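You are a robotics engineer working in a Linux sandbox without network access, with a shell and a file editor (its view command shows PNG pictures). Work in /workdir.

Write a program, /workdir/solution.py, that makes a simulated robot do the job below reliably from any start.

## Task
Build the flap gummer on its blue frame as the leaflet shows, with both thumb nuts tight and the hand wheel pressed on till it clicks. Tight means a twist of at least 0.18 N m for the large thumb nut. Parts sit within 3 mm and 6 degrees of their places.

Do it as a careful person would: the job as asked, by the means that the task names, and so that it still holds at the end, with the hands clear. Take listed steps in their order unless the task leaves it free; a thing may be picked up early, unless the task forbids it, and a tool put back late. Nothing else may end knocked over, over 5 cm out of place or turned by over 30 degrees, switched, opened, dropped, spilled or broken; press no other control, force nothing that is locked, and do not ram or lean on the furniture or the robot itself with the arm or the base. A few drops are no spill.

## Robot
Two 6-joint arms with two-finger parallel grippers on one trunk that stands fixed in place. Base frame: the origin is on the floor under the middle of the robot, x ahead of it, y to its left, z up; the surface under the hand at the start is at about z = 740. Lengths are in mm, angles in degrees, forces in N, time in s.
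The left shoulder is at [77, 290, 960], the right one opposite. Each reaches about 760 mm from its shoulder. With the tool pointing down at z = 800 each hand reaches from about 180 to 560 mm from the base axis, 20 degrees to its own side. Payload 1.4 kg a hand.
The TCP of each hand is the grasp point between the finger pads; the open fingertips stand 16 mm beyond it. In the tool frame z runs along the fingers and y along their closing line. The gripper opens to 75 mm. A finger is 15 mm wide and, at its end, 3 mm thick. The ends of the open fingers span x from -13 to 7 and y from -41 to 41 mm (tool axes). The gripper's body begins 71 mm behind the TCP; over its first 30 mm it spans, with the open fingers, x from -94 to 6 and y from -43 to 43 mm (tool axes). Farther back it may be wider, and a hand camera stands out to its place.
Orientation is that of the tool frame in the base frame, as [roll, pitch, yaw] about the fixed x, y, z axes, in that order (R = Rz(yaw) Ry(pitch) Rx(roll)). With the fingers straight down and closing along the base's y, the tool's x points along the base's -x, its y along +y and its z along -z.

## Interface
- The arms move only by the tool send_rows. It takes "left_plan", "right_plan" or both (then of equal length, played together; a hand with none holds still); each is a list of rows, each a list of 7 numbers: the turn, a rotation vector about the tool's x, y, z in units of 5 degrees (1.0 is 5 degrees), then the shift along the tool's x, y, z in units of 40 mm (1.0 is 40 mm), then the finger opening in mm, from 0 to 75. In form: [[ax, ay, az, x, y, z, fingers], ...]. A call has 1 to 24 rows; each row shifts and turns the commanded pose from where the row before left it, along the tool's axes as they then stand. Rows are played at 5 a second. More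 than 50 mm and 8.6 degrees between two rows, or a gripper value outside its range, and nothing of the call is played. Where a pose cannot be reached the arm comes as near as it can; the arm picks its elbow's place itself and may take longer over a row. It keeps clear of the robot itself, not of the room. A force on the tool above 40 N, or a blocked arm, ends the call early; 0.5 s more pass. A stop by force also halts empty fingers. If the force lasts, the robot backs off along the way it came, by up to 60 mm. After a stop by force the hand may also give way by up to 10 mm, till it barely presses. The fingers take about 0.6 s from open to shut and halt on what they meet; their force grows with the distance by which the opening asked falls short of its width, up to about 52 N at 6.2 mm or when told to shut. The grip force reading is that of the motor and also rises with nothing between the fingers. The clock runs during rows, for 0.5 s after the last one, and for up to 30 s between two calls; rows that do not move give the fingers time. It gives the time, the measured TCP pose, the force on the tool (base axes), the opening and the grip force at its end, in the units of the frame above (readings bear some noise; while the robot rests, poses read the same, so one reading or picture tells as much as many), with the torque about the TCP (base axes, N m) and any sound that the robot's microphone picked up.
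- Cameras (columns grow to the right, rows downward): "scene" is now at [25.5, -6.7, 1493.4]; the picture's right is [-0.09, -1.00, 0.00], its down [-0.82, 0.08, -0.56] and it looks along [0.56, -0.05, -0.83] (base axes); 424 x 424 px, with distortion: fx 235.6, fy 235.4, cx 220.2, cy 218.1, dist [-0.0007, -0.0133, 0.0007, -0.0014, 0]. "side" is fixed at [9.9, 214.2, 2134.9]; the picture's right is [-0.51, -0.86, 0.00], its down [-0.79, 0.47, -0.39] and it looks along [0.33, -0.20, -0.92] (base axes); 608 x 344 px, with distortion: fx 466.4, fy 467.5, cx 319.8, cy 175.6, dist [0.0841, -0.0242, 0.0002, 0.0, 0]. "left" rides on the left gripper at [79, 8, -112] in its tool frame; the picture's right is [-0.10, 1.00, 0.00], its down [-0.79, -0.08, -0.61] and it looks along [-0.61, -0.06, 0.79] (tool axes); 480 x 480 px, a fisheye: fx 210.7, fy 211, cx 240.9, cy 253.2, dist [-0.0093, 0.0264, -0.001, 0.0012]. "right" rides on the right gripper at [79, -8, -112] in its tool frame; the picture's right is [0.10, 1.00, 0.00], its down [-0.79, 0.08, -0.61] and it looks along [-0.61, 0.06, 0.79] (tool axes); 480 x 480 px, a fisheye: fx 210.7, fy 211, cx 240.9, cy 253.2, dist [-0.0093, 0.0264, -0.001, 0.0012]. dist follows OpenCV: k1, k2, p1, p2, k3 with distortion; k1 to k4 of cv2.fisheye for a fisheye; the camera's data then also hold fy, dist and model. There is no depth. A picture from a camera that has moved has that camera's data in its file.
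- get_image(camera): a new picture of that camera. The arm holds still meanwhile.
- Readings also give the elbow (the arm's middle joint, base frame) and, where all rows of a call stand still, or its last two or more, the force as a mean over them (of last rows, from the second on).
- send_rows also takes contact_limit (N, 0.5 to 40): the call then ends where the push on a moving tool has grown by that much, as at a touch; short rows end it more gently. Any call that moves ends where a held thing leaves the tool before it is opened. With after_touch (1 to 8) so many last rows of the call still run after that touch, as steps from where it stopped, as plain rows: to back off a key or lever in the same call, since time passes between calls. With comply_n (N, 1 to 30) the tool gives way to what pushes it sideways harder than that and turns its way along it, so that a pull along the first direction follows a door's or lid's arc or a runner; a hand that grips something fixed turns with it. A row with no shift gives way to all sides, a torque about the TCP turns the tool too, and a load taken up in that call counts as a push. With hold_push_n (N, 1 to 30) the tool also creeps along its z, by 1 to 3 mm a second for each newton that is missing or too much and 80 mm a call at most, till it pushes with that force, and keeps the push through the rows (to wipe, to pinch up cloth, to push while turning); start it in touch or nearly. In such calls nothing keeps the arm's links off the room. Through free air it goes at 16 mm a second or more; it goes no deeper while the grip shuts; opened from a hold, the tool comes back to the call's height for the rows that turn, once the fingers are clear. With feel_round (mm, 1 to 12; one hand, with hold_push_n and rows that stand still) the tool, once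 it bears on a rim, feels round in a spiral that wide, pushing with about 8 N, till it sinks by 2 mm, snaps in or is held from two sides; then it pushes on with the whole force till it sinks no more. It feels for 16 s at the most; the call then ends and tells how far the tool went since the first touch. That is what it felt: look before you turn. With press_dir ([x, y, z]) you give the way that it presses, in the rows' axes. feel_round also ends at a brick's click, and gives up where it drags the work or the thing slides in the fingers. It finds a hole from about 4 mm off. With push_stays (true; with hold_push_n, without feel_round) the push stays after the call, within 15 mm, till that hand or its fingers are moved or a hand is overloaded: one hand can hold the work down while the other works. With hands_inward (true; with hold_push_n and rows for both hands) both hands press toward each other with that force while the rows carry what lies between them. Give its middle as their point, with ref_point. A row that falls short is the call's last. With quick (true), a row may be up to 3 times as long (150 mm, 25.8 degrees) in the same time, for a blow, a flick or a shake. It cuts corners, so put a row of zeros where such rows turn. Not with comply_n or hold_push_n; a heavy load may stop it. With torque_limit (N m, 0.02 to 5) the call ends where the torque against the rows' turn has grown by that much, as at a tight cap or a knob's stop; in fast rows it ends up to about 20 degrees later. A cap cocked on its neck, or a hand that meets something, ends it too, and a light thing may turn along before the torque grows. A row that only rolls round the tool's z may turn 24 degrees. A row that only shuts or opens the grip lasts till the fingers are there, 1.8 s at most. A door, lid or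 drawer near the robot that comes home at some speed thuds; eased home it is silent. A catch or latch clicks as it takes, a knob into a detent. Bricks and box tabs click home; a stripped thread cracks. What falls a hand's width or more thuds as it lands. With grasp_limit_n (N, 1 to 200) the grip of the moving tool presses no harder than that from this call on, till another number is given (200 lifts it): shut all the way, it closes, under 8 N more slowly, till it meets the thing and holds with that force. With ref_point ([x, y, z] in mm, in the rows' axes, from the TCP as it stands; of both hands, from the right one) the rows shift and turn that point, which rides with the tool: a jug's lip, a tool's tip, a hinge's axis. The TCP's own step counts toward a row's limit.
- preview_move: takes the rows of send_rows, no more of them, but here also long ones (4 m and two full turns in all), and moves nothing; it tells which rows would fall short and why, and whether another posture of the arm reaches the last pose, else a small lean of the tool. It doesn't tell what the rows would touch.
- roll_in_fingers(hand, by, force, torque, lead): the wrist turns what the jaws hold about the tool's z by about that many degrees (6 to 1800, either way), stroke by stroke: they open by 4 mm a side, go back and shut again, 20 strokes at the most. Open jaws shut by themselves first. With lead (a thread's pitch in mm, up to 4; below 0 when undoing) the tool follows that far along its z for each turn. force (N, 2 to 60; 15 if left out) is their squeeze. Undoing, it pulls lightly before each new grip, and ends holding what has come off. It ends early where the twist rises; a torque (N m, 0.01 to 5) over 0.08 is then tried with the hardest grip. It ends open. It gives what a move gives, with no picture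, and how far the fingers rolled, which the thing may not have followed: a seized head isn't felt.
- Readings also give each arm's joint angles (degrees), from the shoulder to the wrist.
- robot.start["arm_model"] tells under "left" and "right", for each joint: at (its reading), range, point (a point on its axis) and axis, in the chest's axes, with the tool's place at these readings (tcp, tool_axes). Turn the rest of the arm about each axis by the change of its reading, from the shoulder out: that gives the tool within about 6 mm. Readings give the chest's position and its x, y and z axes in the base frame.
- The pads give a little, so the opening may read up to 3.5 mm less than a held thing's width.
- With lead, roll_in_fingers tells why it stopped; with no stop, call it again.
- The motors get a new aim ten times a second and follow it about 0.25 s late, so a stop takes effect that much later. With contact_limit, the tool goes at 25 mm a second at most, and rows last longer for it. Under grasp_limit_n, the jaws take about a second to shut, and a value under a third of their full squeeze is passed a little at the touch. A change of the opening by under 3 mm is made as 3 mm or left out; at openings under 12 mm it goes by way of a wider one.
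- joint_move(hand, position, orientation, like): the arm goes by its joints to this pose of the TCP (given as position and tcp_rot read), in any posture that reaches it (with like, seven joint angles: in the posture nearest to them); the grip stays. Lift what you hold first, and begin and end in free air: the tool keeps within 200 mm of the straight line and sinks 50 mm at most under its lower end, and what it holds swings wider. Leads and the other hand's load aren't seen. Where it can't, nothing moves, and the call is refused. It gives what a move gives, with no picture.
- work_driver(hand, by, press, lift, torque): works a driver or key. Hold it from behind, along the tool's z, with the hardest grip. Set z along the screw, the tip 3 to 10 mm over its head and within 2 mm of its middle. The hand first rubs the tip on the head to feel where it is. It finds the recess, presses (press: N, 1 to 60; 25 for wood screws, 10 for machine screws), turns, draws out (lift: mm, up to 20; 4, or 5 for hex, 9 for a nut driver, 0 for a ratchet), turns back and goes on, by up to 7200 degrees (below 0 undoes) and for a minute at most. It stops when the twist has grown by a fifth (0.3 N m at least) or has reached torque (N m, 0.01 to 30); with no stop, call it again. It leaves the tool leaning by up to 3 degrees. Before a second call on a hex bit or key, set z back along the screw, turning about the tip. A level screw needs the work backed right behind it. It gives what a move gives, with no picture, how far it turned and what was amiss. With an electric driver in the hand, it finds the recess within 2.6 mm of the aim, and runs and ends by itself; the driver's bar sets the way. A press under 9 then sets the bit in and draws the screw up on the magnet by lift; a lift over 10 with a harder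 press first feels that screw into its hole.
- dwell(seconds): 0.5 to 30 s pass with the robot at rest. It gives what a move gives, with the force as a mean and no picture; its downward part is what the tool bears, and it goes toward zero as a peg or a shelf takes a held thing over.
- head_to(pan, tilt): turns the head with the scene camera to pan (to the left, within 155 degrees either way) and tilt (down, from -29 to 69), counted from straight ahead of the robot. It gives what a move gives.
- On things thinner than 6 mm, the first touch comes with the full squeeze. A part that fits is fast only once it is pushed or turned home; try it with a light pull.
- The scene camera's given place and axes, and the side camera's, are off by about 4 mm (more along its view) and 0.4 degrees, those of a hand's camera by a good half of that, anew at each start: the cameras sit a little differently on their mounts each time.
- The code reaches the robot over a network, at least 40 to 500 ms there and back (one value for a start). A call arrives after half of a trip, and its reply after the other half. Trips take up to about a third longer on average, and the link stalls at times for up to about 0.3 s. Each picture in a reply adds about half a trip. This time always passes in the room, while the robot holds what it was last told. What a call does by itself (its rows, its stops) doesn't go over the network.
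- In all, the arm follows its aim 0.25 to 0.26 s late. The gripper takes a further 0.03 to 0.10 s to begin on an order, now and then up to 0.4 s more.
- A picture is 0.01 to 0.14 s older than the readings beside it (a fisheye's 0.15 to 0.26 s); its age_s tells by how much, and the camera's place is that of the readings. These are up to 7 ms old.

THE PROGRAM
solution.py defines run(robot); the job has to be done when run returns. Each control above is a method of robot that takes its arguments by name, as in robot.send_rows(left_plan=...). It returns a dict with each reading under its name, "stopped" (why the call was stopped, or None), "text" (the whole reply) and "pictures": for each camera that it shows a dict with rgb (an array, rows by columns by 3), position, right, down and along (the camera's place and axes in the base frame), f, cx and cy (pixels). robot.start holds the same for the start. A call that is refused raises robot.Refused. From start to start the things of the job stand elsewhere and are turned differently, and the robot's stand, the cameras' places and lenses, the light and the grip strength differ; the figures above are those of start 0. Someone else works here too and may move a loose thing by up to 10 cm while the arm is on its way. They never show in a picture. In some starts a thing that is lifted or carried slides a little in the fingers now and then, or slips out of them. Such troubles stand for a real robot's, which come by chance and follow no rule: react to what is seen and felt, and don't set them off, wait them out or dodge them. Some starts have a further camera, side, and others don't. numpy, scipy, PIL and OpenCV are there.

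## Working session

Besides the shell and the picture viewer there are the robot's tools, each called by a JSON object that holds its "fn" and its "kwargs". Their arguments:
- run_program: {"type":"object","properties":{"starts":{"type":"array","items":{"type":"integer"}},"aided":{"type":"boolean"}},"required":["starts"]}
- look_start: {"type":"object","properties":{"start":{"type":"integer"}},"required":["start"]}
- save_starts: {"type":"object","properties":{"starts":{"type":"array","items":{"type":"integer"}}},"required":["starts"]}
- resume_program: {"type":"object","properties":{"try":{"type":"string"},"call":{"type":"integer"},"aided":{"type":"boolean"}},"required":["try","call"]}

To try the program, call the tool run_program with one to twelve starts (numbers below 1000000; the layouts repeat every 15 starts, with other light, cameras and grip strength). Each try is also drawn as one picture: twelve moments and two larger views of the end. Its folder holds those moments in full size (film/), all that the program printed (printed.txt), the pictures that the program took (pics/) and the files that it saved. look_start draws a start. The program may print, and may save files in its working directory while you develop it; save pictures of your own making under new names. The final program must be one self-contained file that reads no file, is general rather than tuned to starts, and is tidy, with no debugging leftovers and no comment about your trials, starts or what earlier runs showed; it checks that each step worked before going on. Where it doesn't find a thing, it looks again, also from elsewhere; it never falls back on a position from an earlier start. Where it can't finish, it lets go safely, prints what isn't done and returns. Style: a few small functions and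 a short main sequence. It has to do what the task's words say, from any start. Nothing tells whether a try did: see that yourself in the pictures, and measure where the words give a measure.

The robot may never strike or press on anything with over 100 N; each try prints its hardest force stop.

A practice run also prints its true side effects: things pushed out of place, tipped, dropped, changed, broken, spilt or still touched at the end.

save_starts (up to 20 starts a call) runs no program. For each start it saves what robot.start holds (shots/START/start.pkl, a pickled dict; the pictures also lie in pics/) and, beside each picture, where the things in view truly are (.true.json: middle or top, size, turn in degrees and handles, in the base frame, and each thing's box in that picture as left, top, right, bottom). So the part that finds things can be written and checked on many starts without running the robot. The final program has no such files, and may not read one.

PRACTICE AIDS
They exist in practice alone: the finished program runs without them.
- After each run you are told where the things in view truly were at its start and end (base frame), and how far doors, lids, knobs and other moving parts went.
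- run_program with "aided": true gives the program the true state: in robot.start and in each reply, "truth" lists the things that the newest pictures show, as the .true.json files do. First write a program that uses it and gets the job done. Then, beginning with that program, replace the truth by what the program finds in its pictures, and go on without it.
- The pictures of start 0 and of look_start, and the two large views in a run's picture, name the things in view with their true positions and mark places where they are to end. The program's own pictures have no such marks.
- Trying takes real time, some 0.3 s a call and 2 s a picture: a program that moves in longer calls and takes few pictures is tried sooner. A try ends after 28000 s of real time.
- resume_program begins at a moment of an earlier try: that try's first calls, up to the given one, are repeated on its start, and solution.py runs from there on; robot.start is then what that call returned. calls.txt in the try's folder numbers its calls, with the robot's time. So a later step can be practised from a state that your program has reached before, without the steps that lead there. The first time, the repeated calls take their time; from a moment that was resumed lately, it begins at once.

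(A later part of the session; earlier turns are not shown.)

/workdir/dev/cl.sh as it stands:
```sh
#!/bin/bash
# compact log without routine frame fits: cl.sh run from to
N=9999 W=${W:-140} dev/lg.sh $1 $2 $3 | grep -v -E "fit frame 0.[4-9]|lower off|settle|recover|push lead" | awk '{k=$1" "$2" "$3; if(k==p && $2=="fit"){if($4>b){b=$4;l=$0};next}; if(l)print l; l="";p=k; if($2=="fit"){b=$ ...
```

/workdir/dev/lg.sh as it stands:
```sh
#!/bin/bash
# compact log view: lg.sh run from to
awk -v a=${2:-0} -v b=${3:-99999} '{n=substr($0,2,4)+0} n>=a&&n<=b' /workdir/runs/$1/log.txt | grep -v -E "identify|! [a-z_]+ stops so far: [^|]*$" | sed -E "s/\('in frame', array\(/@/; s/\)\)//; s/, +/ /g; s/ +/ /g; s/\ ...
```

{"fn": "run_program", "kwargs": {"starts": [48,19,66,71,58,69,70,61,53,29], "aided": true}}

```text
start 48: the program ran to its end; ended at 3822 s after 1732 calls; force stops 0; side effects: none; picture: runs/025_start48/film.png
truly, at the start (base frame, mm): gummer frame middle [546.0, -4.0, 809.0], turned 13.0 degrees; bearing block middle [349.0, 77.0, 756.0], turned 25.0 degrees; bearing block middle [267.0, 110.0, 756.0], turned -62.0 degrees; bearing block middle [475.0, 140.0, 756.0], turned -151.0 degrees; bearing block middle [326.0, -356.0, 756.0], turned -77.0 degrees; brass gumming roller middle [521.0, 295.0, 766.0], turned -179.0 degrees; red pressure roller middle [601.0, 304.0, 766.0], turned -179.0 degrees; paste trough middle [405.0, 297.0, 751.0], turned -88.0 degrees; wiper bar middle [316.0, 328.0, 751.0], turned -76.0 degrees; feed table middle [595.0, -344.0, 757.0], turned -97.0 degrees; guide fence middle [533.0, -463.0, 748.0], turned -6.0 degrees; cap plate middle [297.0, -7.0, 744.0], turned 32.0 degrees; rubber buffer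 middle [546.0, -215.0, 745.0], turned 132.0 degrees; guide fence middle [389.0, -497.0, 748.0], turned -162.0 degrees; cap plate middle [472.0, -255.0, 744.0], turned -160.0 degrees; rubber buffer middle [468.0, -366.0, 745.0], turned 134.0 degrees
truly, at the end (base frame, mm): gummer frame middle [418.0, 25.0, 809.0], turned 91.0 degrees; bearing block middle [406.0, -66.0, 833.0], turned 91.0 degrees; bearing block middle [402.0, 115.0, 833.0], turned 91.0 degrees; bearing block middle [406.0, -66.0, 802.0], turned -89.0 degrees; brass gumming roller middle [404.0, 35.0, 796.0], turned 1.0 degrees; red pressure roller middle [404.0, 23.0, 827.0], turned -179.0 degrees; paste trough middle [405.0, 24.0, 775.0], turned -89.0 degrees; wiper bar middle [374.0, 22.0, 801.0], turned 91.0 degrees; feed table middle [595.0, -344.0, 757.0], turned -97.0 degrees; guide fence middle [533.0, -463.0, 748.0], turned -6.0 degrees; cap plate middle [403.0, 114.0, 854.0], turned -89.0 degrees; rubber buffer middle [383.0, 115.0, 864.0], turned -171.0 degrees; guide fence middle [389.0, -497.0, 748.0], turned -162.0 degrees; cap plate middle [405.0, -65.0, 854.0], turned -91.0 degrees; rubber buffer middle [385.0, -66.0, 864.0], turned 59.0 degrees; large thumb nut middle [630.0, -194.0, 746.0], turned 43.0 degrees
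END SystemError('time limit')

start 19: the program ran to its end; ended at 2385 s after 1214 calls; force stops 0; side effects: none; picture: runs/025_start19/film.png
truly, at the start (base frame, mm): gummer frame middle [538.0, -131.0, 809.0], turned -70.0 degrees; bearing block middle [357.0, -68.0, 756.0], turned -26.0 degrees; bearing block middle [320.0, -253.0, 756.0], turned 88.0 degrees; bearing block middle [371.0, -236.0, 756.0], turned -145.0 degrees; bearing block middle [377.0, -129.0, 756.0], turned 140.0 degrees; brass gumming roller middle [481.0, 129.0, 766.0], turned 170.0 degrees; red pressure roller middle [561.0, 123.0, 766.0], turned 170.0 degrees; paste trough middle [758.0, 140.0, 751.0], turned 56.0 degrees; wiper bar middle [364.0, 232.0, 751.0], turned 101.0 degrees; feed table middle [567.0, -422.0, 757.0], turned -117.0 degrees; guide fence middle [561.0, -302.0, 748.0], turned -119.0 degrees; cap plate middle [528.0, -579.0, 744.0], turned 1.0 degrees; rubber buffer middle [356.0, 44.0, 745.0], turned 12.0 degrees; guide fence middle [361.0, -584.0, 748.0], turned -176.0 degrees; cap plate middle [292.0, -524.0, 744.0], turned 149.0 degrees; rubber buffer middle [629.0, -282.0, 745.0], turned 18.0 degrees
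truly, at the end (base frame, mm): gummer frame middle [406.0, -119.0, 809.0], turned -86.0 degrees; bearing block middle [414.0, -28.0, 802.0], turned -86.0 degrees; bearing block middle [427.0, -208.0, 802.0], turned 94.0 degrees; bearing block middle [414.0, -28.0, 833.0], turned 94.0 degrees; bearing block middle [428.0, -208.0, 833.0], turned -86.0 degrees; brass gumming roller middle [421.0, -124.0, 796.0], turned -176.0 degrees; red pressure roller middle [421.0, -117.0, 827.0], turned -176.0 degrees; paste trough middle [420.0, -119.0, 775.0], turned 94.0 degrees; wiper bar middle [451.0, -116.0, 801.0], turned -85.0 degrees; feed table middle [369.0, -122.0, 809.0], turned 94.0 degrees; guide fence middle [374.0, -188.0, 820.0], turned -86.0 degrees; cap plate middle [428.0, -208.0, 854.0], turned 93.0 degrees; rubber buffer middle [433.0, -27.0, 864.0], turned 176.0 degrees; guide fence middle [364.0, -56.0, 820.0], turned 94.0 degrees; cap plate middle [413.0, -28.0, 854.0], turned 94.0 degrees; rubber buffer middle [448.0, -206.0, 864.0], turned 12.0 degrees

start 66: the program ran to its end; ended at 3821 s after 1769 calls; force stops 0; side effects: none; picture: runs/025_start66/film.png
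truly, at the start (base frame, mm): gummer frame middle [548.0, -88.0, 809.0], turned -89.0 degrees; bearing block middle [482.0, 85.0, 756.0], turned 178.0 degrees; bearing block middle [571.0, 97.0, 756.0], turned -142.0 degrees; bearing block middle [670.0, -3.0, 756.0], turned 170.0 degrees; bearing block middle [405.0, -39.0, 756.0], turned -12.0 degrees; brass gumming roller middle [555.0, 265.0, 766.0], turned 169.0 degrees; red pressure roller middle [635.0, 257.0, 766.0], turned 169.0 degrees; paste trough middle [438.0, 251.0, 751.0], turned -94.0 degrees; wiper bar middle [359.0, 183.0, 751.0], turned 85.0 degrees; feed table middle [523.0, -404.0, 757.0], turned -97.0 degrees; guide fence middle [331.0, -516.0, 748.0], turned -12.0 degrees; cap plate middle [511.0, -273.0, 744.0], turned -143.0 degrees; rubber buffer middle [421.0, 20.0, 745.0], turned 146.0 degrees; guide fence middle [356.0, -289.0, 748.0], turned 93.0 degrees; cap plate middle [461.0, -550.0, 744.0], turned 144.0 degrees; rubber buffer middle [647.0, -276.0, 745.0], turned -8.0 degrees
truly, at the end (base frame, mm): gummer frame middle [436.0, -57.0, 809.0], turned -81.0 degrees; bearing block middle [465.0, -143.0, 802.0], turned 99.0 degrees; bearing block middle [437.0, 34.0, 833.0], turned -81.0 degrees; bearing block middle [465.0, -143.0, 833.0], turned 99.0 degrees; bearing block middle [436.0, 35.0, 802.0], turned -81.0 degrees; brass gumming roller middle [451.0, -62.0, 796.0], turned 9.0 degrees; red pressure roller middle [452.0, -55.0, 827.0], turned 9.0 degrees; paste trough middle [450.0, -54.0, 775.0], turned -81.0 degrees; wiper bar middle [481.0, -50.0, 801.0], turned -81.0 degrees; feed table middle [523.0, -404.0, 757.0], turned -97.0 degrees; guide fence middle [331.0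, -516.0, 748.0], turned -12.0 degrees; cap plate middle [436.0, 35.0, 854.0], turned 99.0 degrees; rubber buffer middle [485.0, -139.0, 864.0], turned -144.0 degrees; guide fence middle [356.0, -289.0, 748.0], turned 93.0 degrees; cap plate middle [465.0, -144.0, 854.0], turned 100.0 degrees; rubber buffer middle [456.0, 38.0, 864.0], turned 169.0 degrees
END SystemError('time limit')

start 71: the program ran to its end; ended at 2635 s after 1203 calls; force stops 0; side effects: none; picture: runs/025_start71/film.png
truly, at the start (base frame, mm): gummer frame middle [544.0, -111.0, 809.0], turned 2.0 degrees; bearing block middle [344.0, 16.0, 756.0], turned 55.0 degrees; bearing block middle [627.0, 43.0, 756.0], turned -122.0 degrees; bearing block middle [701.0, -197.0, 756.0], turned -164.0 degrees; bearing block middle [618.0, -272.0, 756.0], turned -80.0 degrees; brass gumming roller middle [532.0, 206.0, 766.0], turned 178.0 degrees; red pressure roller middle [612.0, 212.0, 766.0], turned 178.0 degrees; paste trough middle [441.0, 118.0, 751.0], turned -80.0 degrees; wiper bar middle [359.0, 187.0, 751.0], turned -90.0 degrees; feed table middle [585.0, -463.0, 757.0], turned -102.0 degrees; guide fence middle [379.0, -267.0, 748.0], turned 73.0 degrees; cap plate middle [696.0, -532.0, 744.0], turned 145.0 degrees; rubber buffer middle [385.0, -78.0, 745.0], turned -56.0 degrees; guide fence middle [492.0, -441.0, 748.0], turned -7.0 degrees; cap plate middle [424.0, -463.0, 744.0], turned 34.0 degrees; rubber buffer middle [500.0, -280.0, 745.0], turned 135.0 degrees
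truly, at the end (base frame, mm): gummer frame middle [426.0, -37.0, 809.0], turned -88.0 degrees; bearing block middle [438.0, 54.0, 802.0], turned 92.0 degrees; bearing block middle [438.0, 54.0, 833.0], turned -88.0 degrees; bearing block middle [444.0, -126.0, 833.0], turned -88.0 degrees; bearing block middle [444.0, -126.0, 802.0], turned -88.0 degrees; brass gumming roller middle [441.0, -42.0, 796.0], turned 2.0 degrees; red pressure roller middle [441.0, -36.0, 827.0], turned -178.0 degrees; paste trough middle [440.0, -36.0, 775.0], turned -88.0 degrees; wiper bar middle [471.0, -36.0, 801.0], turned -88.0 degrees; feed table middle [389.0, -38.0, 809.0], turned 92.0 degrees; guide fence middle [391.0, -104.0, 820.0], turned 92.0 degrees; cap plate middle [444.0, -126.0, 854.0], turned -88.0 degrees; rubber buffer middle [458.0, 55.0, 864.0], turned 36.0 degrees; guide fence middle [387.0, 28.0, 820.0], turned 92.0 degrees; cap plate middle [438.0, 54.0, 854.0], turned 92.0 degrees; large thumb nut middle [464.0, -126.0, 875.0], turned 171.0 degrees

start 58: the program ran to its end; ended at 2286 s after 1047 calls; force stops 0; side effects: none; picture: runs/025_start58/film.png
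truly, at the start (base frame, mm): gummer frame middle [547.0, -8.0, 809.0], turned 31.0 degrees; bearing block middle [343.0, -163.0, 756.0], turned 35.0 degrees; bearing block middle [386.0, 178.0, 756.0], turned -172.0 degrees; bearing block middle [384.0, -290.0, 756.0], turned -107.0 degrees; bearing block middle [359.0, 72.0, 756.0], turned -154.0 degrees; brass gumming roller middle [515.0, 295.0, 766.0], turned -171.0 degrees; red pressure roller middle [593.0, 316.0, 766.0], turned -171.0 degrees; paste trough middle [408.0, 287.0, 751.0], turned -98.0 degrees; wiper bar middle [322.0, 348.0, 751.0], turned 89.0 degrees; feed table middle [560.0, -403.0, 757.0], turned -67.0 degrees; guide fence middle [634.0, -255.0, 748.0], turned -138.0 degrees; cap plate middle [530.0, -261.0, 744.0], turned -172.0 degrees; rubber buffer middle [360.0, -91.0, 745.0], turned -113.0 degrees; guide fence middle [549.0, -185.0, 748.0], turned 76.0 degrees; cap plate middle [437.0, -440.0, 744.0], turned -4.0 degrees; rubber buffer middle [357.0, -434.0, 745.0], turned -88.0 degrees
truly, at the end (base frame, mm): gummer frame middle [408.0, 16.0, 809.0], turned 97.0 degrees; bearing block middle [405.0, -75.0, 833.0], turned 97.0 degrees; bearing block middle [383.0, 103.0, 802.0], turned -83.0 degrees; bearing block middle [406.0, -75.0, 802.0], turned -83.0 degrees; bearing block middle [382.0, 104.0, 833.0], turned 97.0 degrees; brass gumming roller middle [393.0, 21.0, 796.0], turned 7.0 degrees; red pressure roller middle [393.0, 16.0, 827.0], turned -173.0 degrees; paste trough middle [393.0, 14.0, 775.0], turned 97.0 degrees; wiper bar middle [365.0, 11.0, 801.0], turned 97.0 degrees; feed table middle [446.0, 21.0, 809.0], turned 97.0 degrees; guide fence middle [437.0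, 87.0, 820.0], turned 97.0 degrees; cap plate middle [383.0, 105.0, 854.0], turned -83.0 degrees; rubber buffer middle [363.0, 102.0, 864.0], turned 165.0 degrees; guide fence middle [454.0, -44.0, 820.0], turned 97.0 degrees; cap plate middle [405.0, -75.0, 854.0], turned 99.0 degrees; rubber buffer middle [385.0, -78.0, 864.0], turned -59.0 degrees

start 69: the program ran to its end; ended at 2719 s after 1369 calls; force stops 1, the hardest at 41 N; side effects: none; picture: runs/025_start69/film.png
truly, at the start (base frame, mm): gummer frame middle [423.0, 399.0, 809.0], turned -45.0 degrees; bearing block middle [255.0, 387.0, 756.0], turned -144.0 degrees; bearing block middle [550.0, 494.0, 756.0], turned -164.0 degrees; bearing block middle [280.0, 260.0, 756.0], turned 89.0 degrees; bearing block middle [491.0, 544.0, 756.0], turned -136.0 degrees; brass gumming roller middle [263.0, 629.0, 766.0], turned -112.0 degrees; red pressure roller middle [286.0, 706.0, 766.0], turned -112.0 degrees; paste trough middle [153.0, 540.0, 751.0], turned -56.0 degrees; wiper bar middle [37.0, 510.0, 751.0], turned 133.0 degrees; feed table middle [792.0, 302.0, 757.0], turned -48.0 degrees; guide fence middle [552.0, 338.0, 748.0], turned 129.0 degrees; cap plate middle [400.0, 245.0, 744.0], turned 179.0 degrees; rubber buffer middle [476.0, 56.0, 745.0], turned -151.0 degrees; guide fence middle [688.0, 77.0, 748.0], turned -90.0 degrees; cap plate middle [625.0, 171.0, 744.0], turned 63.0 degrees; rubber buffer middle [513.0, 263.0, 745.0], turned 66.0 degrees
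truly, at the end (base frame, mm): gummer frame middle [388.0, 399.0, 809.0], turned -101.0 degrees; bearing block middle [386.0, 308.0, 802.0], turned -101.0 degrees; bearing block middle [420.0, 485.0, 833.0], turned 79.0 degrees; bearing block middle [385.0, 308.0, 833.0], turned 79.0 degrees; bearing block middle [420.0, 485.0, 802.0], turned 79.0 degrees; brass gumming roller middle [401.0, 390.0, 796.0], turned -11.0 degrees; red pressure roller middle [403.0, 396.0, 827.0], turned -11.0 degrees; paste trough middle [402.0, 397.0, 775.0], turned -101.0 degrees; wiper bar middle [70.0, 487.0, 745.0], turned 140.0 degrees; feed table middle [792.0, 302.0, 757.0], turned -48.0 degrees; guide fence middle [552.0, 338.0, 748.0], turned 129.0 degrees; cap plate middle [420.0, 484.0, 854.0], turned 80.0 degrees; rubber buffer middle [405.0, 304.0, 864.0], turned 145.0 degrees; guide fence middle [688.0, 77.0, 748.0], turned -90.0 degrees; cap plate middle [386.0, 307.0, 854.0], turned -101.0 degrees; rubber buffer middle [440.0, 481.0, 864.0], turned -34.0 degrees
GAVE UP 4 the wiper is not to be found
END ValueError('zero-size array to reduction operation minimum which has no identity')

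start 70: the program ran to its end; ended at 3190 s after 1732 calls; force stops 0; side effects: none; picture: runs/025_start70/film.png
truly, at the start (base frame, mm): gummer frame middle [553.0, 25.0, 809.0], turned 83.0 degrees; bearing block middle [425.0, 322.0, 756.0], turned -52.0 degrees; bearing block middle [482.0, -128.0, 756.0], turned -116.0 degrees; bearing block middle [418.0, -64.0, 756.0], turned -37.0 degrees; bearing block middle [548.0, 181.0, 756.0], turned -109.0 degrees; brass gumming roller middle [546.0, 326.0, 766.0], turned 177.0 degrees; red pressure roller middle [626.0, 330.0, 766.0], turned 177.0 degrees; paste trough middle [375.0, 120.0, 751.0], turned -120.0 degrees; wiper bar middle [287.0, 128.0, 751.0], turned -90.0 degrees; feed table middle [528.0, -299.0, 757.0], turned -95.0 degrees; guide fence middle [529.0, -468.0, 748.0], turned 55.0 degrees; cap plate middle [660.0, -302.0, 744.0], turned 72.0 degrees; rubber buffer middle [465.0, -173.0, 745.0], turned -94.0 degrees; guide fence middle [642.0, -213.0, 748.0], turned 144.0 degrees; cap plate middle [292.0, -313.0, 744.0], turned -161.0 degrees; rubber buffer middle [342.0, -20.0, 745.0], turned -10.0 degrees
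truly, at the end (base frame, mm): gummer frame middle [411.0, 87.0, 809.0], turned 86.0 degrees; bearing block middle [402.0, 177.0, 802.0], turned -94.0 degrees; bearing block middle [402.0, 178.0, 833.0], turned -94.0 degrees; bearing block middle [391.0, -2.0, 833.0], turned 86.0 degrees; bearing block middle [391.0, -3.0, 802.0], turned -94.0 degrees; brass gumming roller middle [398.0, 94.0, 796.0], turned -4.0 degrees; red pressure roller middle [396.0, 88.0, 827.0], turned -4.0 degrees; paste trough middle [396.0, 88.0, 775.0], turned -94.0 degrees; wiper bar middle [367.0, 90.0, 801.0], turned 86.0 degrees; feed table middle [449.0, 84.0, 809.0], turned -93.0 degrees; guide fence middle [444.0, 19.0, 820.0], turned 86.0 degrees; cap plate middle [402.0, 177.0, 854.0], turned -93.0 degrees; rubber buffer middle [382.0, 179.0, 864.0], turned -26.0 degrees; guide fence middle [452.0, 150.0, 820.0], turned -94.0 degrees; cap plate middle [391.0, -2.0, 854.0], turned -94.0 degrees; rubber buffer middle [371.0, 0.0, 864.0], turned 138.0 degrees

start 61: the program ran to its end; ended at 2525 s after 1263 calls; force stops 0; side effects: none; picture: runs/025_start61/film.png
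truly, at the start (base frame, mm): gummer frame middle [585.0, -46.0, 809.0], turned 86.0 degrees; bearing block middle [456.0, -95.0, 756.0], turned -155.0 degrees; bearing block middle [607.0, -198.0, 756.0], turned 172.0 degrees; bearing block middle [512.0, -218.0, 756.0], turned 75.0 degrees; bearing block middle [502.0, -399.0, 756.0], turned 99.0 degrees; brass gumming roller middle [555.0, 269.0, 766.0], turned -178.0 degrees; red pressure roller middle [634.0, 280.0, 766.0], turned -178.0 degrees; paste trough middle [412.0, 176.0, 751.0], turned -90.0 degrees; wiper bar middle [348.0, 170.0, 751.0], turned -88.0 degrees; feed table middle [579.0, -327.0, 757.0], turned -88.0 degrees; guide fence middle [353.0, -47.0, 748.0], turned 137.0 degrees; cap plate middle [314.0, -234.0, 744.0], turned -2.0 degrees; rubber buffer middle [335.0, -333.0, 745.0], turned 149.0 degrees; guide fence middle [377.0, -492.0, 748.0], turned -130.0 degrees; cap plate middle [445.0, -267.0, 744.0], turned -58.0 degrees; rubber buffer middle [470.0, 59.0, 745.0], turned 125.0 degrees
truly, at the end (base frame, mm): gummer frame middle [446.0, 1.0, 809.0], turned 84.0 degrees; bearing block middle [441.0, 92.0, 802.0], turned -96.0 degrees; bearing block middle [441.0, 92.0, 833.0], turned 84.0 degrees; bearing block middle [422.0, -87.0, 833.0], turned 84.0 degrees; bearing block middle [423.0, -87.0, 802.0], turned 84.0 degrees; brass gumming roller middle [432.0, 9.0, 796.0], turned -6.0 degrees; red pressure roller middle [431.0, 3.0, 827.0], turned -6.0 degrees; paste trough middle [431.0, 3.0, 775.0], turned -96.0 degrees; wiper bar middle [402.0, 4.0, 801.0], turned 84.0 degrees; feed table middle [484.0, -4.0, 809.0], turned 84.0 degrees; guide fence middle [490.0, 63.0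, 820.0], turned 84.0 degrees; cap plate middle [441.0, 93.0, 854.0], turned 84.0 degrees; rubber buffer middle [401.0, -85.0, 864.0], turned 151.0 degrees; guide fence middle [477.0, -69.0, 820.0], turned -97.0 degrees; cap plate middle [423.0, -87.0, 854.0], turned 83.0 degrees; rubber buffer middle [421.0, 95.0, 864.0], turned 3.0 degrees

start 53: the program ran to its end; ended at 2196 s after 1022 calls; force stops 0; side effects: none; picture: runs/025_start53/film.png
truly, at the start (base frame, mm): gummer frame middle [459.0, -14.0, 809.0], turned -86.0 degrees; bearing block middle [588.0, 20.0, 756.0], turned -122.0 degrees; bearing block middle [285.0, -4.0, 756.0], turned -121.0 degrees; bearing block middle [524.0, -268.0, 756.0], turned -84.0 degrees; bearing block middle [265.0, -275.0, 756.0], turned 117.0 degrees; brass gumming roller middle [459.0, 277.0, 766.0], turned -173.0 degrees; red pressure roller middle [537.0, 296.0, 766.0], turned -173.0 degrees; paste trough middle [358.0, 313.0, 751.0], turned -84.0 degrees; wiper bar middle [249.0, 309.0, 751.0], turned -114.0 degrees; feed table middle [428.0, -355.0, 757.0], turned -117.0 degrees; guide fence middle [307.0, -518.0, 748.0], turned 76.0 degrees; cap plate middle [598.0, -280.0, 744.0], turned 85.0 degrees; rubber buffer middle [301.0, -89.0, 745.0], turned -180.0 degrees; guide fence middle [317.0, -364.0, 748.0], turned -168.0 degrees; cap plate middle [261.0, -431.0, 744.0], turned -99.0 degrees; rubber buffer middle [315.0, -235.0, 745.0], turned 100.0 degrees
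truly, at the end (base frame, mm): gummer frame middle [395.0, 0.0, 809.0], turned -83.0 degrees; bearing block middle [399.0, 91.0, 833.0], turned -83.0 degrees; bearing block middle [421.0, -88.0, 802.0], turned -83.0 degrees; bearing block middle [399.0, 91.0, 802.0], turned -83.0 degrees; bearing block middle [422.0, -88.0, 833.0], turned 97.0 degrees; brass gumming roller middle [411.0, -5.0, 796.0], turned 7.0 degrees; red pressure roller middle [411.0, 2.0, 827.0], turned -173.0 degrees; paste trough middle [409.0, 1.0, 775.0], turned 97.0 degrees; wiper bar middle [440.0, 4.0, 801.0], turned -83.0 degrees; feed table middle [358.0, -5.0, 809.0], turned -83.0 degrees; guide fence middle [349.0, 60.0, 820.0], turned 98.0 degrees; cap plate middle [399.0, 90.0, 854.0], turned 97.0 degrees; rubber buffer middle [418.0, 94.0, 864.0], turned -121.0 degrees; guide fence middle [366.0, -71.0, 820.0], turned -83.0 degrees; cap plate middle [420.0, -88.0, 854.0], turned 97.0 degrees; rubber buffer middle [442.0, -86.0, 864.0], turned -157.0 degrees

start 29: the program ran to its end; ended at 2274 s after 1118 calls; force stops 1, the hardest at 40 N; side effects: none; picture: runs/025_start29/film.png
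truly, at the start (base frame, mm): gummer frame middle [494.0, -136.0, 809.0], turned -82.0 degrees; bearing block middle [633.0, -40.0, 756.0], turned 70.0 degrees; bearing block middle [296.0, -274.0, 756.0], turned 29.0 degrees; bearing block middle [664.0, -247.0, 756.0], turned -98.0 degrees; bearing block middle [345.0, -196.0, 756.0], turned 25.0 degrees; brass gumming roller middle [499.0, 188.0, 766.0], turned 172.0 degrees; red pressure roller middle [579.0, 184.0, 766.0], turned 172.0 degrees; paste trough middle [402.0, 72.0, 751.0], turned -87.0 degrees; wiper bar middle [305.0, 149.0, 751.0], turned -97.0 degrees; feed table middle [514.0, -362.0, 757.0], turned -86.0 degrees; guide fence middle [304.0, -99.0, 748.0], turned 9.0 degrees; cap plate middle [412.0, -320.0, 744.0], turned -5.0 degrees; rubber buffer middle [512.0, -608.0, 745.0], turned -94.0 degrees; guide fence middle [537.0, -486.0, 748.0], turned 99.0 degrees; cap plate middle [624.0, -383.0, 744.0], turned -159.0 degrees; rubber buffer middle [640.0, -540.0, 745.0], turned -45.0 degrees
truly, at the end (base frame, mm): gummer frame middle [407.0, -47.0, 809.0], turned -83.0 degrees; bearing block middle [433.0, -134.0, 833.0], turned 97.0 degrees; bearing block middle [433.0, -134.0, 802.0], turned 97.0 degrees; bearing block middle [410.0, 45.0, 833.0], turned -83.0 degrees; bearing block middle [410.0, 45.0, 802.0], turned 97.0 degrees; brass gumming roller middle [422.0, -51.0, 796.0], turned 7.0 degrees; red pressure roller middle [422.0, -45.0, 827.0], turned -173.0 degrees; paste trough middle [420.0, -45.0, 775.0], turned -83.0 degrees; wiper bar middle [451.0, -42.0, 801.0], turned -83.0 degrees; feed table middle [369.0, -51.0, 809.0], turned 97.0 degrees; guide fence middle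 [360.0, 14.0, 820.0], turned -82.0 degrees; cap plate middle [410.0, 45.0, 854.0], turned 98.0 degrees; rubber buffer middle [430.0, 46.0, 864.0], turned -3.0 degrees; guide fence middle [377.0, -117.0, 820.0], turned -83.0 degrees; cap plate middle [432.0, -134.0, 854.0], turned -82.0 degrees; rubber buffer middle [452.0, -132.0, 864.0], turned 118.0 degrees
```

```bash
cd /workdir; cat dev/ov.sh; for s in 48 66 69; do echo == $s; N=70 W=130 dev/ov.sh 025_start$s; done
```

```text
#!/bin/bash
# overview of a run's log: ov.sh run [pattern]
N=9999 W=${W:-150} dev/lg.sh $1 | grep -E "${2:-CHECK|PRINT|GAVE|END|PULLED|choose_tow|survey|search|REFUSED|heard|seated False|DONE}" | head -${N:-60}
== 48
118 survey 21 missing [] offsets [1.8 -0.2 0.3 2.7 -2 -2.2] [0.6 -0.3 0 0.3 1.1 -0.7] cpu46
118 CHECKPOINT frame
118 choose_tow [541 4 14] > [421 13 68] n 2 cost 13 way ['block' 'cap' 'block'] 
332 survey 21 missing [] offsets [1.9 0.1 -0.4 2.9 -2.2 -2.1] [0.5 -0.2 -0.3 0.4 1 -0.8] cpu78
332 choose_tow [440 -3 69] > [410 37 89] n 1 cost 5 way [] 
353 PULLED [440 -3 69] want [410 37 89] got [414 29 92] pin off [1.7 -5.2]
353 choose_tow [414 29 92] > [414 29 92] n 0 cost 1 way [] 
353 CHECKPOINT 0
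387 CHECKPOINT 1
420 CHECKPOINT 2
455 CHECKPOINT 3
492 CHECKPOINT 4
531 CHECKPOINT 5
561 CHECKPOINT 6
585 CHECKPOINT 7
608 CHECKPOINT 8
650 CHECKPOINT 9
689 CHECKPOINT 10
725 CHECKPOINT 11
754 CHECKPOINT 12
766 ! send_rows heard: thud | stopped in row 10 (right hand): the held thing left the tool; the commanded pose is now the measured
767 PRINT Trying again since the right arm was stopped: stopped in row 10 (right hand): the held thing left the tool; the commande
776 search 21 missing [] offsets [1.9 0.1 -0.4 2.9 -2.2 -2.1] [0.5 -0.2 -0.3 0.4 1 -0.8] 
1724 END ^^^^^^^
== 66
92 survey 21 missing [] offsets [1.1 -0.2 -0.1 2.9 -0.1 -0.7] [0.6 -0.1 -0.4 1 -0.7 -2.4] cpu57
92 CHECKPOINT frame
92 choose_tow [544 -83 -88] > [415 -58 -80] n 2 cost 14 way ['buffer' 'wheel' 'block' 'block'] 
147 PRINT Trying again since the right arm was stopped: stopped in row 16 (right hand): the held thing left the tool; the commande
156 search 21 missing [] offsets [1.1 -0.2 -0.1 2.9 -0.1 -0.7] [0.6 -0.1 -0.4 1 -0.7 -2.4] 
199 PULLED [544 -83 -88] want [442 -47 -71] got [450 -36 -68] pin off [7.1 7.9]
199 choose_tow [450 -36 -68] > [423 -48 -77] n 1 cost 6 way [] 
219 PULLED [450 -36 -68] want [423 -48 -77] got [434 -56 -81] pin off [6.2 -4.9]
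219 choose_tow [434 -56 -81] > [434 -56 -81] n 0 cost 5 way [] 
219 CHECKPOINT 0
226 PRINT Trying again since the block is not where it was.
235 search 21 missing [] offsets [1.1 -0.2 -0.1 2.9 -0.1 -0.7] [0.6 -0.1 -0.4 1 -0.7 -2.4] cpu8
261 CHECKPOINT 1
290 CHECKPOINT 2
336 CHECKPOINT 3
350 PRINT Trying again since the left arm was stopped: stopped in row 7 (left hand): the held thing left the tool; the commanded p
360 search 21 missing [] offsets [1.1 -0.2 -0.1 2.9 -0.1 -0.7] [0.6 -0.1 -0.4 1 -0.7 -2.4] cpu10
396 CHECKPOINT 4
431 CHECKPOINT 5
457 CHECKPOINT 6
506 CHECKPOINT 7
520 ! send_rows heard: thud | stopped in row 21 (left hand): the held thing left the tool; the commanded pose is now the measured 
521 PRINT Trying again since the left arm was stopped: stopped in row 21 (left hand): the held thing left the tool; the commanded 
530 search 21 missing [] offsets [1.1 -0.2 -0.1 2.9 -0.1 -0.7] [0.6 -0.1 -0.4 1 -0.7 -2.4] cpu10
558 CHECKPOINT 8
638 CHECKPOINT 9
673 CHECKPOINT 10
704 CHECKPOINT 11
721 PRINT Trying again since the buffer is not where it was.
730 search 21 missing [] offsets [1.1 -0.2 -0.1 2.9 -0.1 -0.7] [0.6 -0.1 -0.4 1 -0.7 -2.4] 
762 CHECKPOINT 12
925 CHECKPOINT 13
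941 PRINT Trying again since the right arm was stopped: stopped in row 6 (right hand): the held thing left the tool; the commanded
950 search 21 missing [] offsets [1.1 -0.2 -0.1 2.9 -0.1 -0.7] [0.6 -0.1 -0.4 1 -0.7 -2.4] 
1761 END ^^^^^^^
== 69
95 survey 21 missing [] offsets [-0.2 -0.3 0.1 1.2 -0.6 2.3] [-1.6 -0.7 0.8 3.1 1.7 0.3] cpu40
95 CHECKPOINT frame
95 choose_tow [419 393 -45] > [377 400 -97] n 2 cost 11 way ['cap' 'block'] 
150 PULLED [419 393 -45] want [431 441 -66] got [425 437 -67] pin off [-3.8 -3.8]
150 choose_tow [425 437 -67] > [370 397 -99] n 1 cost 5 way ['block'] 
189 PULLED [425 437 -67] want [370 397 -99] got [380 399 -101] pin off [7.6 2.5]
189 choose_tow [380 399 -101] > [380 399 -101] n 0 cost 0 way [] 
189 CHECKPOINT 0
213 CHECKPOINT 1
220 PRINT Trying again since the block is not where it was.
229 search 21 missing [] offsets [-0.2 -0.3 0.1 1.2 -0.6 2.3] [-1.6 -0.7 0.8 3.1 1.7 0.3] 
254 CHECKPOINT 2
304 CHECKPOINT 3
336 CHECKPOINT 4
410 PRINT Trying again since the wiper does not go in.
504 PRINT Trying again since the wiper does not go in.
529 search 20 missing ['wiper'] offsets [-0.2 -0.3 0.1 1.2 -0.6 2.3] [-1.6 -0.7 0.8 3.1 1.7 0.3] 
605 survey TROUBLE the frame is not to be seen
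730 survey 20 missing ['wiper'] offsets [-0.2 -0.1 -0.1 1.3 -0.6 2.3] [-2 -1 1.4 2.6 2.4 0.3] cpu86
841 survey 20 missing ['wiper'] offsets [0.3 -0.4 0.3 0.9 -0.8 2.1] [-1.6 -0.5 0.8 2.4 2.2 1] cpu48
841 GAVE UP 4 the wiper is not to be found
841 CHECKPOINT 5
868 CHECKPOINT 6
896 CHECKPOINT 7
924 CHECKPOINT 8
963 CHECKPOINT 9
1029 CHECKPOINT 10
1053 CHECKPOINT 11
1078 CHECKPOINT 12
1203 CHECKPOINT 13
1328 CHECKPOINT 14
1363 ! send_rows heard: snap
1366 CHECKPOINT 15
1366 END ^^^^^^^^^^^^^^
```

```bash
cd /workdir && cat dev/nl.sh; N=75 W=150 dev/cl.sh 025_start48 776 900; tail -12 runs/025_start69/log.txt | cut -c1-200
```

```text
#!/bin/bash
# nut log: nl.sh run from to
N=9999 W=${W:-130} dev/lg.sh $1 $2 $3 | grep -E "plan|PRINT|twist|see_mounted|dip |enter|tighten|TROUBLE|GAVE|along|CHECK" | sed -E 's/twist ([-0-9.]+) arc ([0-9]+) short.*/T\1\/\2/; s/see_mounted \[[^ ]+ [^ ]+ [^ ]+ [^ ]+ [^ ]+ ([^ ]+)\]/h\1/; s/dip ([-0-9.]+) went ([-0-9.]+).*/d\1>\2/; s/along sight /as/; s/^[0-9]+ (T[-0-9]|h[-0-9]|as|tighten)/\1/; s/tighten False/F/; s/tighten True/TIGHT/' | awk '/plan|PRINT|CHECK|GAVE/{printf "\n%s\n",$0;next}{printf "%s ",$0}' | grep -v "^$" | sed -E 's/ +/ /g'
776 search 21 missing [] offsets [1.9 0.1 -0.4 2.9 -2.2 -2.1] [0.5 -0.2 -0.3 0.4 1 -0.8] 
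776 plan nut 19.3 r w25 t30 c0 [628 -185]>[436 -420] q[-11 39 17 -62 -30 -77] || r w25 t0 c0 [436 -420]>[386 -61] q[41 30 -2 -28 -1 96] 
776 plan nut 9.5 r w25 t0 c0 [376 -212]>[386 -61] q[41 30 -2 -28 -1 96] 
779 fit nut 0.70 moved [0.1 0.3 0 1 3.1 1] z 1.0 
781 fit nut 0.62 moved [0 -0.7 0 1.1 0.9 0.4] z 1.3 
786 dip 12.9 went 5.2 F [-0.8 -0.9 3.8]
786 along sight -2.0
787 grip 0/200 -> 24.1 55.8 z 17.9 F [-0.7 -0.9 0.2]
788 pick True 
792 fit nut 0.75 moved [0 0.8 0 0.1 0 0] @[-0.4 0.4 -0.1 -90.4 35.9 168.1] 
794 fit nut 0.72 moved [0.4 -0.2 0 -0.1 -0.1 0] @[0.1 -0.1 0.3 -88.9 33.4 148.2] 
799 dip 23.2 went 20.1 F [-1.4 -2.1 0.0]
799 enter 
801 twist 0.06 arc 220 short [0.3 -0.1 -0.1 0.3 -1.3 -0.4] T [-0.01 0.01 0.06] gap 24.0 56.2
802 grip 0/200 -> 24.0 56.0 z 148.2 F [-0.6 -0.1 -0.6]
803 grip 46/200 -> 46.0 0.1 z 148.2 F [-0.1 -0.2 -0.3]
811 fit nut 0.68 moved [-0.2 -0.1 0 -2.6 -0.1 -2.8] @[0 -0.2 0 -91.8 33.5 130.7] 
811 see_mounted [-0.2 -0.1 0 2 -1.7 3.7] 
812 grip 0/200 -> 24.9 55.9 z 142.9 F [0.0 0.0 -0.2]
813 twist 0.01 arc 60 short [-0.1 -0.1 0 0.4 0.1 -0.2] T [0.02 -0.02 0.01] gap 24.9 56.3
814 twist 0.01 arc 60 short [-0.1 -0.1 0 0.3 0.4 -0.3] T [-0.03 -0.02 0.01] gap 24.9 56.3
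815 twist 0.00 arc 60 short [-0.2 -0.1 0.1 0.1 0.5 0] T [-0.03 -0.03 0.0] gap 24.9 56.4
816 twist 0.03 arc 50 short [0.1 -0.3 0.3 -0.2 0.3 -0.1] T [-0.01 0.06 0.03] gap 24.9 56.0
816 tighten False 
817 grip 45/200 -> 44.9 0.1 z 142.9 F [-2.4 -1.6 -1.4]
821 fit nut 0.66 moved [0 -0.1 0 -2.3 -0.7 -0.7] @[0.1 -0.1 0 -91.1 33.3 130] 
821 see_mounted [0 -0.1 0 2.1 -1.1 3] 
822 grip 0/200 -> 24.1 56.3 z 143.2 F [-1.3 -0.5 -0.5]
823 twist 0.01 arc 60 short [-0.1 -0.2 0.2 0.3 0.1 -0.3] T [-0.03 -0.01 0.01] gap 24.1 56.4
824 twist 0.03 arc 60 short [0 -0.4 0.5 0 0.3 -0.2] T [-0.08 0.04 0.03] gap 24.1 56.0
825 twist 0.00 arc 60 short [0 -0.3 0.4 0 0.6 -0.2] T [-0.03 0.0 0.0] gap 24.1 56.2
826 twist 0.01 arc 50 short [0.1 -0.4 0.5 -0.4 0.3 -0.2] T [-0.01 0.05 0.01] gap 24.1 55.8
826 tighten False 
827 grip 45/200 -> 45.1 0.0 z 143.0 F [-2.3 -1.2 -0.2]
831 fit nut 0.67 moved [0 0 0 -2 -0.2 0.3] @[0 0.1 0 -91.3 33.8 130.2] 
831 see_mounted [0 0 0 1.6 -1.2 3.2] 
833 grip 0/200 -> 24.8 55.9 z 142.4 F [-0.3 -0.2 -0.7]
834 twist -0.01 arc 60 short [-0.2 -0.1 0 0.4 0.1 -0.1] T [-0.01 0.01 -0.01] gap 24.8 56.1
835 twist 0.00 arc 60 short [-0.1 -0.1 0 0.5 0.4 -0.1] T [-0.1 0.01 0.0] gap 24.8 55.7
836 twist 0.01 arc 60 short [-0.1 -0.5 0.5 0 0.5 -0.3] T [-0.08 0.06 0.01] gap 24.8 55.5
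837 twist -0.03 arc 50 short [0 -0.5 0.5 -0.5 0.4 -0.1] T [-0.02 0.03 -0.03] gap 24.8 55.7
837 tighten False 
838 grip 45/200 -> 44.9 0.2 z 142.5 F [-0.5 -1.0 0.4]
842 fit nut 0.71 moved [0 0.1 0 -2.5 0.2 -0.8] @[-0.1 0 0 -91.9 33.8 129.4] 
842 see_mounted [0 0.1 0 1.7 -1.9 2.4] 
844 grip 0/200 -> 24.8 56.2 z 144.6 F [1.5 1.1 -0.8]
845 twist 0.04 arc 60 short [-0.1 0 0 0.1 0 -0.3] T [0.06 -0.03 0.04] gap 24.8 56.2
846 twist -0.02 arc 60 short [0 -0.2 0.2 0.2 0.4 -0.3] T [-0.06 0.01 -0.02] gap 24.8 56.2
847 twist 0.03 arc 60 short [-0.1 -0.1 0.2 0 0.6 -0] T [0.02 -0.02 0.03] gap 24.8 56.1
848 twist 0.04 arc 50 short [0.1 0 0.1 -0.3 0.4 -0.4] T [0.0 0.03 0.04] gap 24.8 55.8
848 tighten False 
849 grip 45/200 -> 44.7 0.0 z 144.6 F [-1.4 -1.0 -1.0]
853 fit nut 0.69 moved [0 -0.1 0 -1.6 -0.2 0.2] @[0.1 -0.1 0 -91 34.2 130.2] 
853 see_mounted [0 -0.1 0 1.2 -1 3.2] 
856 grip 0/200 -> 24.1 55.9 z 142.4 F [-0.3 0.1 -0.5]
857 twist 0.00 arc 60 short [-0.1 -0.2 0 0.2 0.2 -0.1] T [-0.04 -0.02 0.0] gap 24.1 56.2
858 twist 0.00 arc 60 short [0 -0.2 0.1 0.2 0.1 -0.1] T [0.04 0.0 0.0] gap 24.1 56.1
859 twist -0.05 arc 60 short [0 -0.3 0.2 0 0.2 0] T [0.01 0.01 -0.05] gap 24.1 56.5
860 twist 0.02 arc 50 short [0.2 -0.2 0 -0.1 0 -0.3] T [0.01 0.0 0.02] gap 24.1 56.3
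860 tighten False 
861 grip 45/200 -> 45.1 0.1 z 142.3 F [0.4 0.2 -1.5]
865 fit nut 0.68 moved [0 -0.1 0 -1.6 0 -0.1] @[0.1 -0.1 0 -91.1 34.3 130.1] 
865 see_mounted [0 -0.1 0 1.2 -1.1 3.1] 
867 grip 0/200 -> 24.9 56.1 z 145.2 F [1.9 2.4 -0.2]
868 twist 0.03 arc 60 short [0 0 0.4 -0.3 0.1 -0.3] T [-0.02 -0.02 0.03] gap 24.9 56.0
869 twist 0.00 arc 60 short [0 0.3 -0.2 0.3 0.3 -0.2] T [0.01 -0.04 0.0] gap 24.9 56.2
870 twist -0.04 arc 60 short [0.1 0.2 0.1 -0.1 0.2 -0.2] T [-0.07 -0.02 -0.04] gap 24.9 56.1
871 twist 0.03 arc 50 short [0 0 0.4 -0.6 0.4 -0.2] T [0.01 0.01 0.03] gap 24.9 56.1
871 tighten False 
872 grip 45/200 -> 44.9 0.0 z 145.2 F [1.8 1.3 -0.2]
876 fit nut 0.70 moved [0.1 -0.1 0 -1.8 -0.4 -0] @[0.1 0 0 -91 33.8 130.1] 
876 see_mounted [0.1 -0.1 0 1.6 -1 3] 
877 grip 0/200 -> 24.1 56.6 z 143.9 F [0.2 0.4 0.8]
878 twist 0.01 arc 60 short [0 0 0.1 0.1 0 -0.2] T [-0.04 -0.01 0.01] gap 24.1 56.1
879 twist 0.00 arc 60 short [0 -0.3 0.5 -0.1 0.1 -0.1] T [-0.07 0.03 0.0] gap 24.1 55.8
[1366 2708.2] plan table inf  
[1366 2708.2] END ^^^^^^^^^^^^^^
  File "solution.py", line 1133, in crowding
    room = min(clearance(hull[reach < 170], things), clearance(hull[reach >= 170], things) - 10,
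               ~~~~~~~~~^^^^^^^^^^^^^^^^^^^^^^^^^^^
  File "solution.py", line 1083, in clearance
    return gaps.min(-1)
           ~~~~~~~~^^^^
    return umr_minimum(a, axis, None, out, keepdims, initial, where)
ValueError: zero-size array to reduction operation minimum which has no identity
```

```bash
cd /workdir && cat src/b_shapes.py | sed -n 55,150p; N=12 W=200 dev/cl.sh 025_start48 754 776; sed -n 1,40p dev/show.py
```

```text
        outward = np.where(rim[:, None], outward * np.sign((outward * both).sum(1))[:, None], unit(both))
        points = self.points + self.bevels[:, None] * (outward - both / (1 + flat)[:, None])
        shown = rim | (facing.all(1) & (flat < .8))
        return points[shown], self.tangents[shown], self.bevels[shown]


def span(size):
    return (-size, size) if np.isscalar(size) else size


def prism(x, outline, colour, bevel=0.0):
    return Solid(*[[(end, y, z) for y, z in outline] for end in span(x)], colour, bevel)


def box(x, y, z, colour, bevel=0.0):
    y, z = span(y), span(z)
    return prism(x, [(y[0], z[0]), (y[1], z[0]), (y[1], z[1]), (y[0], z[1])], colour, bevel)


def circle(radius):
    count = 12 if radius < 5 else 24
    angles = np.arange(count) * 2 * np.pi / count
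    return np.c_[np.cos(angles), np.sin(angles)] * radius * 2 / (1 + np.cos(np.pi / count))


def peg(x, y, z, radius, colour):
    return Solid(*[[(x + u, y + v, end) for u, v in circle(radius)] for end in z], colour)


def hole(x, y, z, radius):
    return peg(x, y, (z - .3, z + .1), radius, "hole")


def axle(x, radius, colour="steel"):
    return prism(x, circle(radius), colour)


def frame_end(s):
    """Posts, lugs, pins and stud at one end of the frame: x runs along the rollers, y from the label to the back."""
    x, base, top = (s * 83.4, s * 96.7), 21.8, 108
    outlines = ([(-14.5, base), (5.3, base), (5.3, 105), (2.3, top), (-14.5, top)],
                [(25.5, base), (45.3, base), (45.3, top), (28.5, top), (25.5, 105)],
                [(45.3, base), (48.8, base), (48.8, 58), (45.3, 61)],
                [(57.8, base), (67.3, base), (67.3, 60), (60.8, 60), (57.8, 57)])
    blocks = ((x, (5.3, 25.5), 45), (x, (48.8, 57.8), 48.5), ((s * 59.2, s * 72.5), (-61, -15.9), 64),
              ((s * 42.4, s * 58), (-13.6, -10.8), 26), ((s * 42.4, s * 58), (41.5, 45.2), 26),
              ((s * 77.1, s * 80.6), (.3, 30), 26))
    pins = ((90, 35.4, (top, 136.5), 2.9), (90, -4.6, (top, 120), 2.5),
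            (66, -51.1, (64, 83.6), 2.5), (66, -23.1, (64, 83.6), 2.5))
    return ([prism(x, outline, "blue") for outline in outlines]
            + [box(u, v, (base, height), "blue") for u, v, height in blocks]
            + [peg(s * u, v, z, radius, "steel") for u, v, z, radius in pins])


def finger(s, gap, more=0.0, colour="finger"):
    """One finger in the tool's axes, grown by more."""
    rings = [[(x, s * (gap / 2 + y), z) for x, y in ((back - more, -more), (5.5 + more, -more),
                                                     (5.5 + more, thick + more), (back - more, thick + more))]
             for z, back, thick in ((16 + more, -5, 3), (-10, -26, 9), (-35, -45, 20), (-52, -83, 28), (-64, -90, 28))]
    return [Solid(a, b, colour) for a, b in zip(rings, rings[1:])]


@functools.lru_cache
def finger_points(gap):
    return Shape(*finger(-1, gap), *finger(1, gap), step=7).points


BOTH = (-1, 1)
PALM = [box((-90, 3), 44, (-90, -68), "finger"), peg(-44, 0, (-250, -90), 30, "finger")]
CAMERA = Solid(*[[(x, y, z) for x, z in ((90, -102), (106, -124), (84, -141), (67, -120))] for y in (-22, 22)], "finger")
HOUSING = Shape(*PALM, CAMERA, box((-45, -12), 22, (-90, -68), "finger"), box((3, 70), 15, (-140, -120), "finger"), step=16).points
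SHAPES = {
    "frame": Shape(box(105, (-69.5, 71.2), (0, 21.8), "blue", 2.4), *frame_end(-1), *frame_end(1), step=2.5),
    "block": Shape(box(10.3, 5.4, (0, 4), "bronze"),
                   *[prism(10.3, [(s * 5.4, 0), (s * 9.6, 0), (s * 9.6, 30.6), (s * 7, 30.6), (s * 5.4, 29)], "bronze")
                     for s in BOTH],
                   *[box((t * 7.6, t * 10.3), (s * 9.6, s * 13.3), (0, 30.6), "bronze") for s in BOTH for t in BOTH]),
    "trough": Shape(box(74.5, 23.5, (0, 1.5), "steel"), *[box(75.8, (s * 23.5, s * 25), (0, 22.8), "steel") for s in BOTH],
                    *[box((s * 74.3, s * 75.8), 23.5, (0, 22.8), "steel") for s in BOTH]),
    "brass roller": Shape(axle(69, 17, "brass"), axle(78.2, 7.6), axle(102.8, 4.9), axle((102, 106), 7.3),
                          axle((106, 119), 3.7)),
    "red roller": Shape(axle(69, 13.9, "red"), axle(78.2, 7.6), axle(102.8, 4.9)),
    "wiper": Shape(box(100, 4.05, (0, 22), "steel"), box(81.5, (-20.25, -4.05), (5, 6.6), "yellow")),
    "cap": Shape(box(11, 28.9, (0, 8.4), "steel"), hole(0, -20, 8.4, 3.35), hole(0, 20, 8.4, 3.35)),
    "buffer": Shape(peg(0, 0, (0, 9.3), 9, "black"), peg(0, 0, (9, 9.4), 3.3, "steel")),
    "nut": Shape(peg(0, 0, (0, 12.1), 12.5, "brass"), hole(0, 0, 12.1, 2.95)),
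    "wheel": Shape(peg(0, 0, (15, 23), 27, "black"), peg(0, 0, (0, 15), 9, "black"), peg(0, 0, (22, 23.2), 6, "brass")),
    "table": Shape(box(79.9, 28, (0, 5.8), "cream"), *[hole(s * 66, t * 14, 5.8, 3.4) for s in BOTH for t in BOTH]),
    "fence": Shape(box(7, 25.8, (0, 15.6), "orange"), hole(0, -14, 15.6, 3.4), hole(0, 14, 15.6, 3.4)),
    "mount": Shape(box((-60, 183), 435, (0, 160), "black"), step=20),
    "rest": Shape(*[box((s * 42, s * 54), 37, (0, 14), "wood") for s in BOTH]),
    "rack": Shape(box(100, 74.5, (0, 3.6), "wood"),
                  *[box((s * 83.5, s * 93.5), (y + t * 5, y + t * 15), (3.6, 29), "wood")
                    for s in BOTH for t in BOTH for y in (-40, 40)]),
}

754 fit buffer 0.79 moved [0 0 0 0.4 -0.7 0.2] @[0 0 0 90.8 35.6 117.4] TRUE [90.6 34.3] foot 119 tilt 0
754 see_mounted [0 0 0 -0.2 0.8 0.2] 
754 mount 
754 CHECKPOINT 12
754 plan nut 9.8 r w25 t0 c0 [304 -219]>[386 -61] q[41 30 -2 -28 -1 96] 
754 plan nut 19.3 r w25 t30 c0 [628 -185]>[476 -272] q[-4 43 10 -60 28 77] || r w25 t0 c0 [476 -272]>[386 -61] q[41 30 -2 -28 -1 96] 
758 fit nut 0.75 moved [-0.1 0.2 0 0.8 -0.3 -2.1] z -2.1 
760 fit nut 0.66 moved [0.1 -0.3 0 -0.7 -0.1 3.2] z 1.0 
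763 dip 11.6 went 3.8 F [-0.7 -0.6 5.7]
763 along sight -2.3
764 grip 0/200 -> 24.8 56.1 z 17.4 F [0.4 -0.6 -0.5]
765 pick True 
# show.py RUN n... : overlays of the fits at these calls -> /tmp/o.png ; env C=0 no crop, K=kind
from replay import *
import sys,json,os
def looks(run):
    D=calls(run);pics=sorted((f for f in glob.glob(f'/workdir/runs/{run}/pics/*.png') if not os.path.basename(f).startswith('000')),key=lambda f:int(os.path.basename(f).split('_')[0]))
    L=[d for d in D if d[0]=='look'];pics=pics[len(pics)-len(L):] if len(pics)>len(L) else pics
    return D,{l[1]:(l,p) for l,p in zip(L,pics)}
def mkview(l,p,H={}):
    c=json.load(open(p[:-4]+'.json'));c['rgb']=cv2.imread(p)[...,::-1];c.setdefault('f',c.get('fx'));h=fake(l[2],l[6]);h.joints,h.gap,h.offsets=l[3:6];return View(c,h)
if __name__=='__main__':
    D,L=looks(sys.argv[1]);ims=[];size=int(os.environ.get('S',480))
    for n in map(int,sys.argv[2:]):
        n=max(k for k in L if k<=n);v=mkview(*L[n]);F={d[7]:d for d in sorted((d for d in D if d[0]=='fit' and d[1]==n and d[7]==os.environ.get('K',d[7])),key=lambda d:d[10])}
        im=overlay(v,[(SHAPES[k],d[9],[Thing(*t) for t in d[12]]) for k,d in F.items()],size/480,os.environ.get('C','1')=='1',size).copy();cv2.putText(im,str(n),(5,20),0,.7,(255,255,0),2);ims.append(im)
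    save('/tmp/o.png',grid(ims,int(os.environ.get('G',3))))
```

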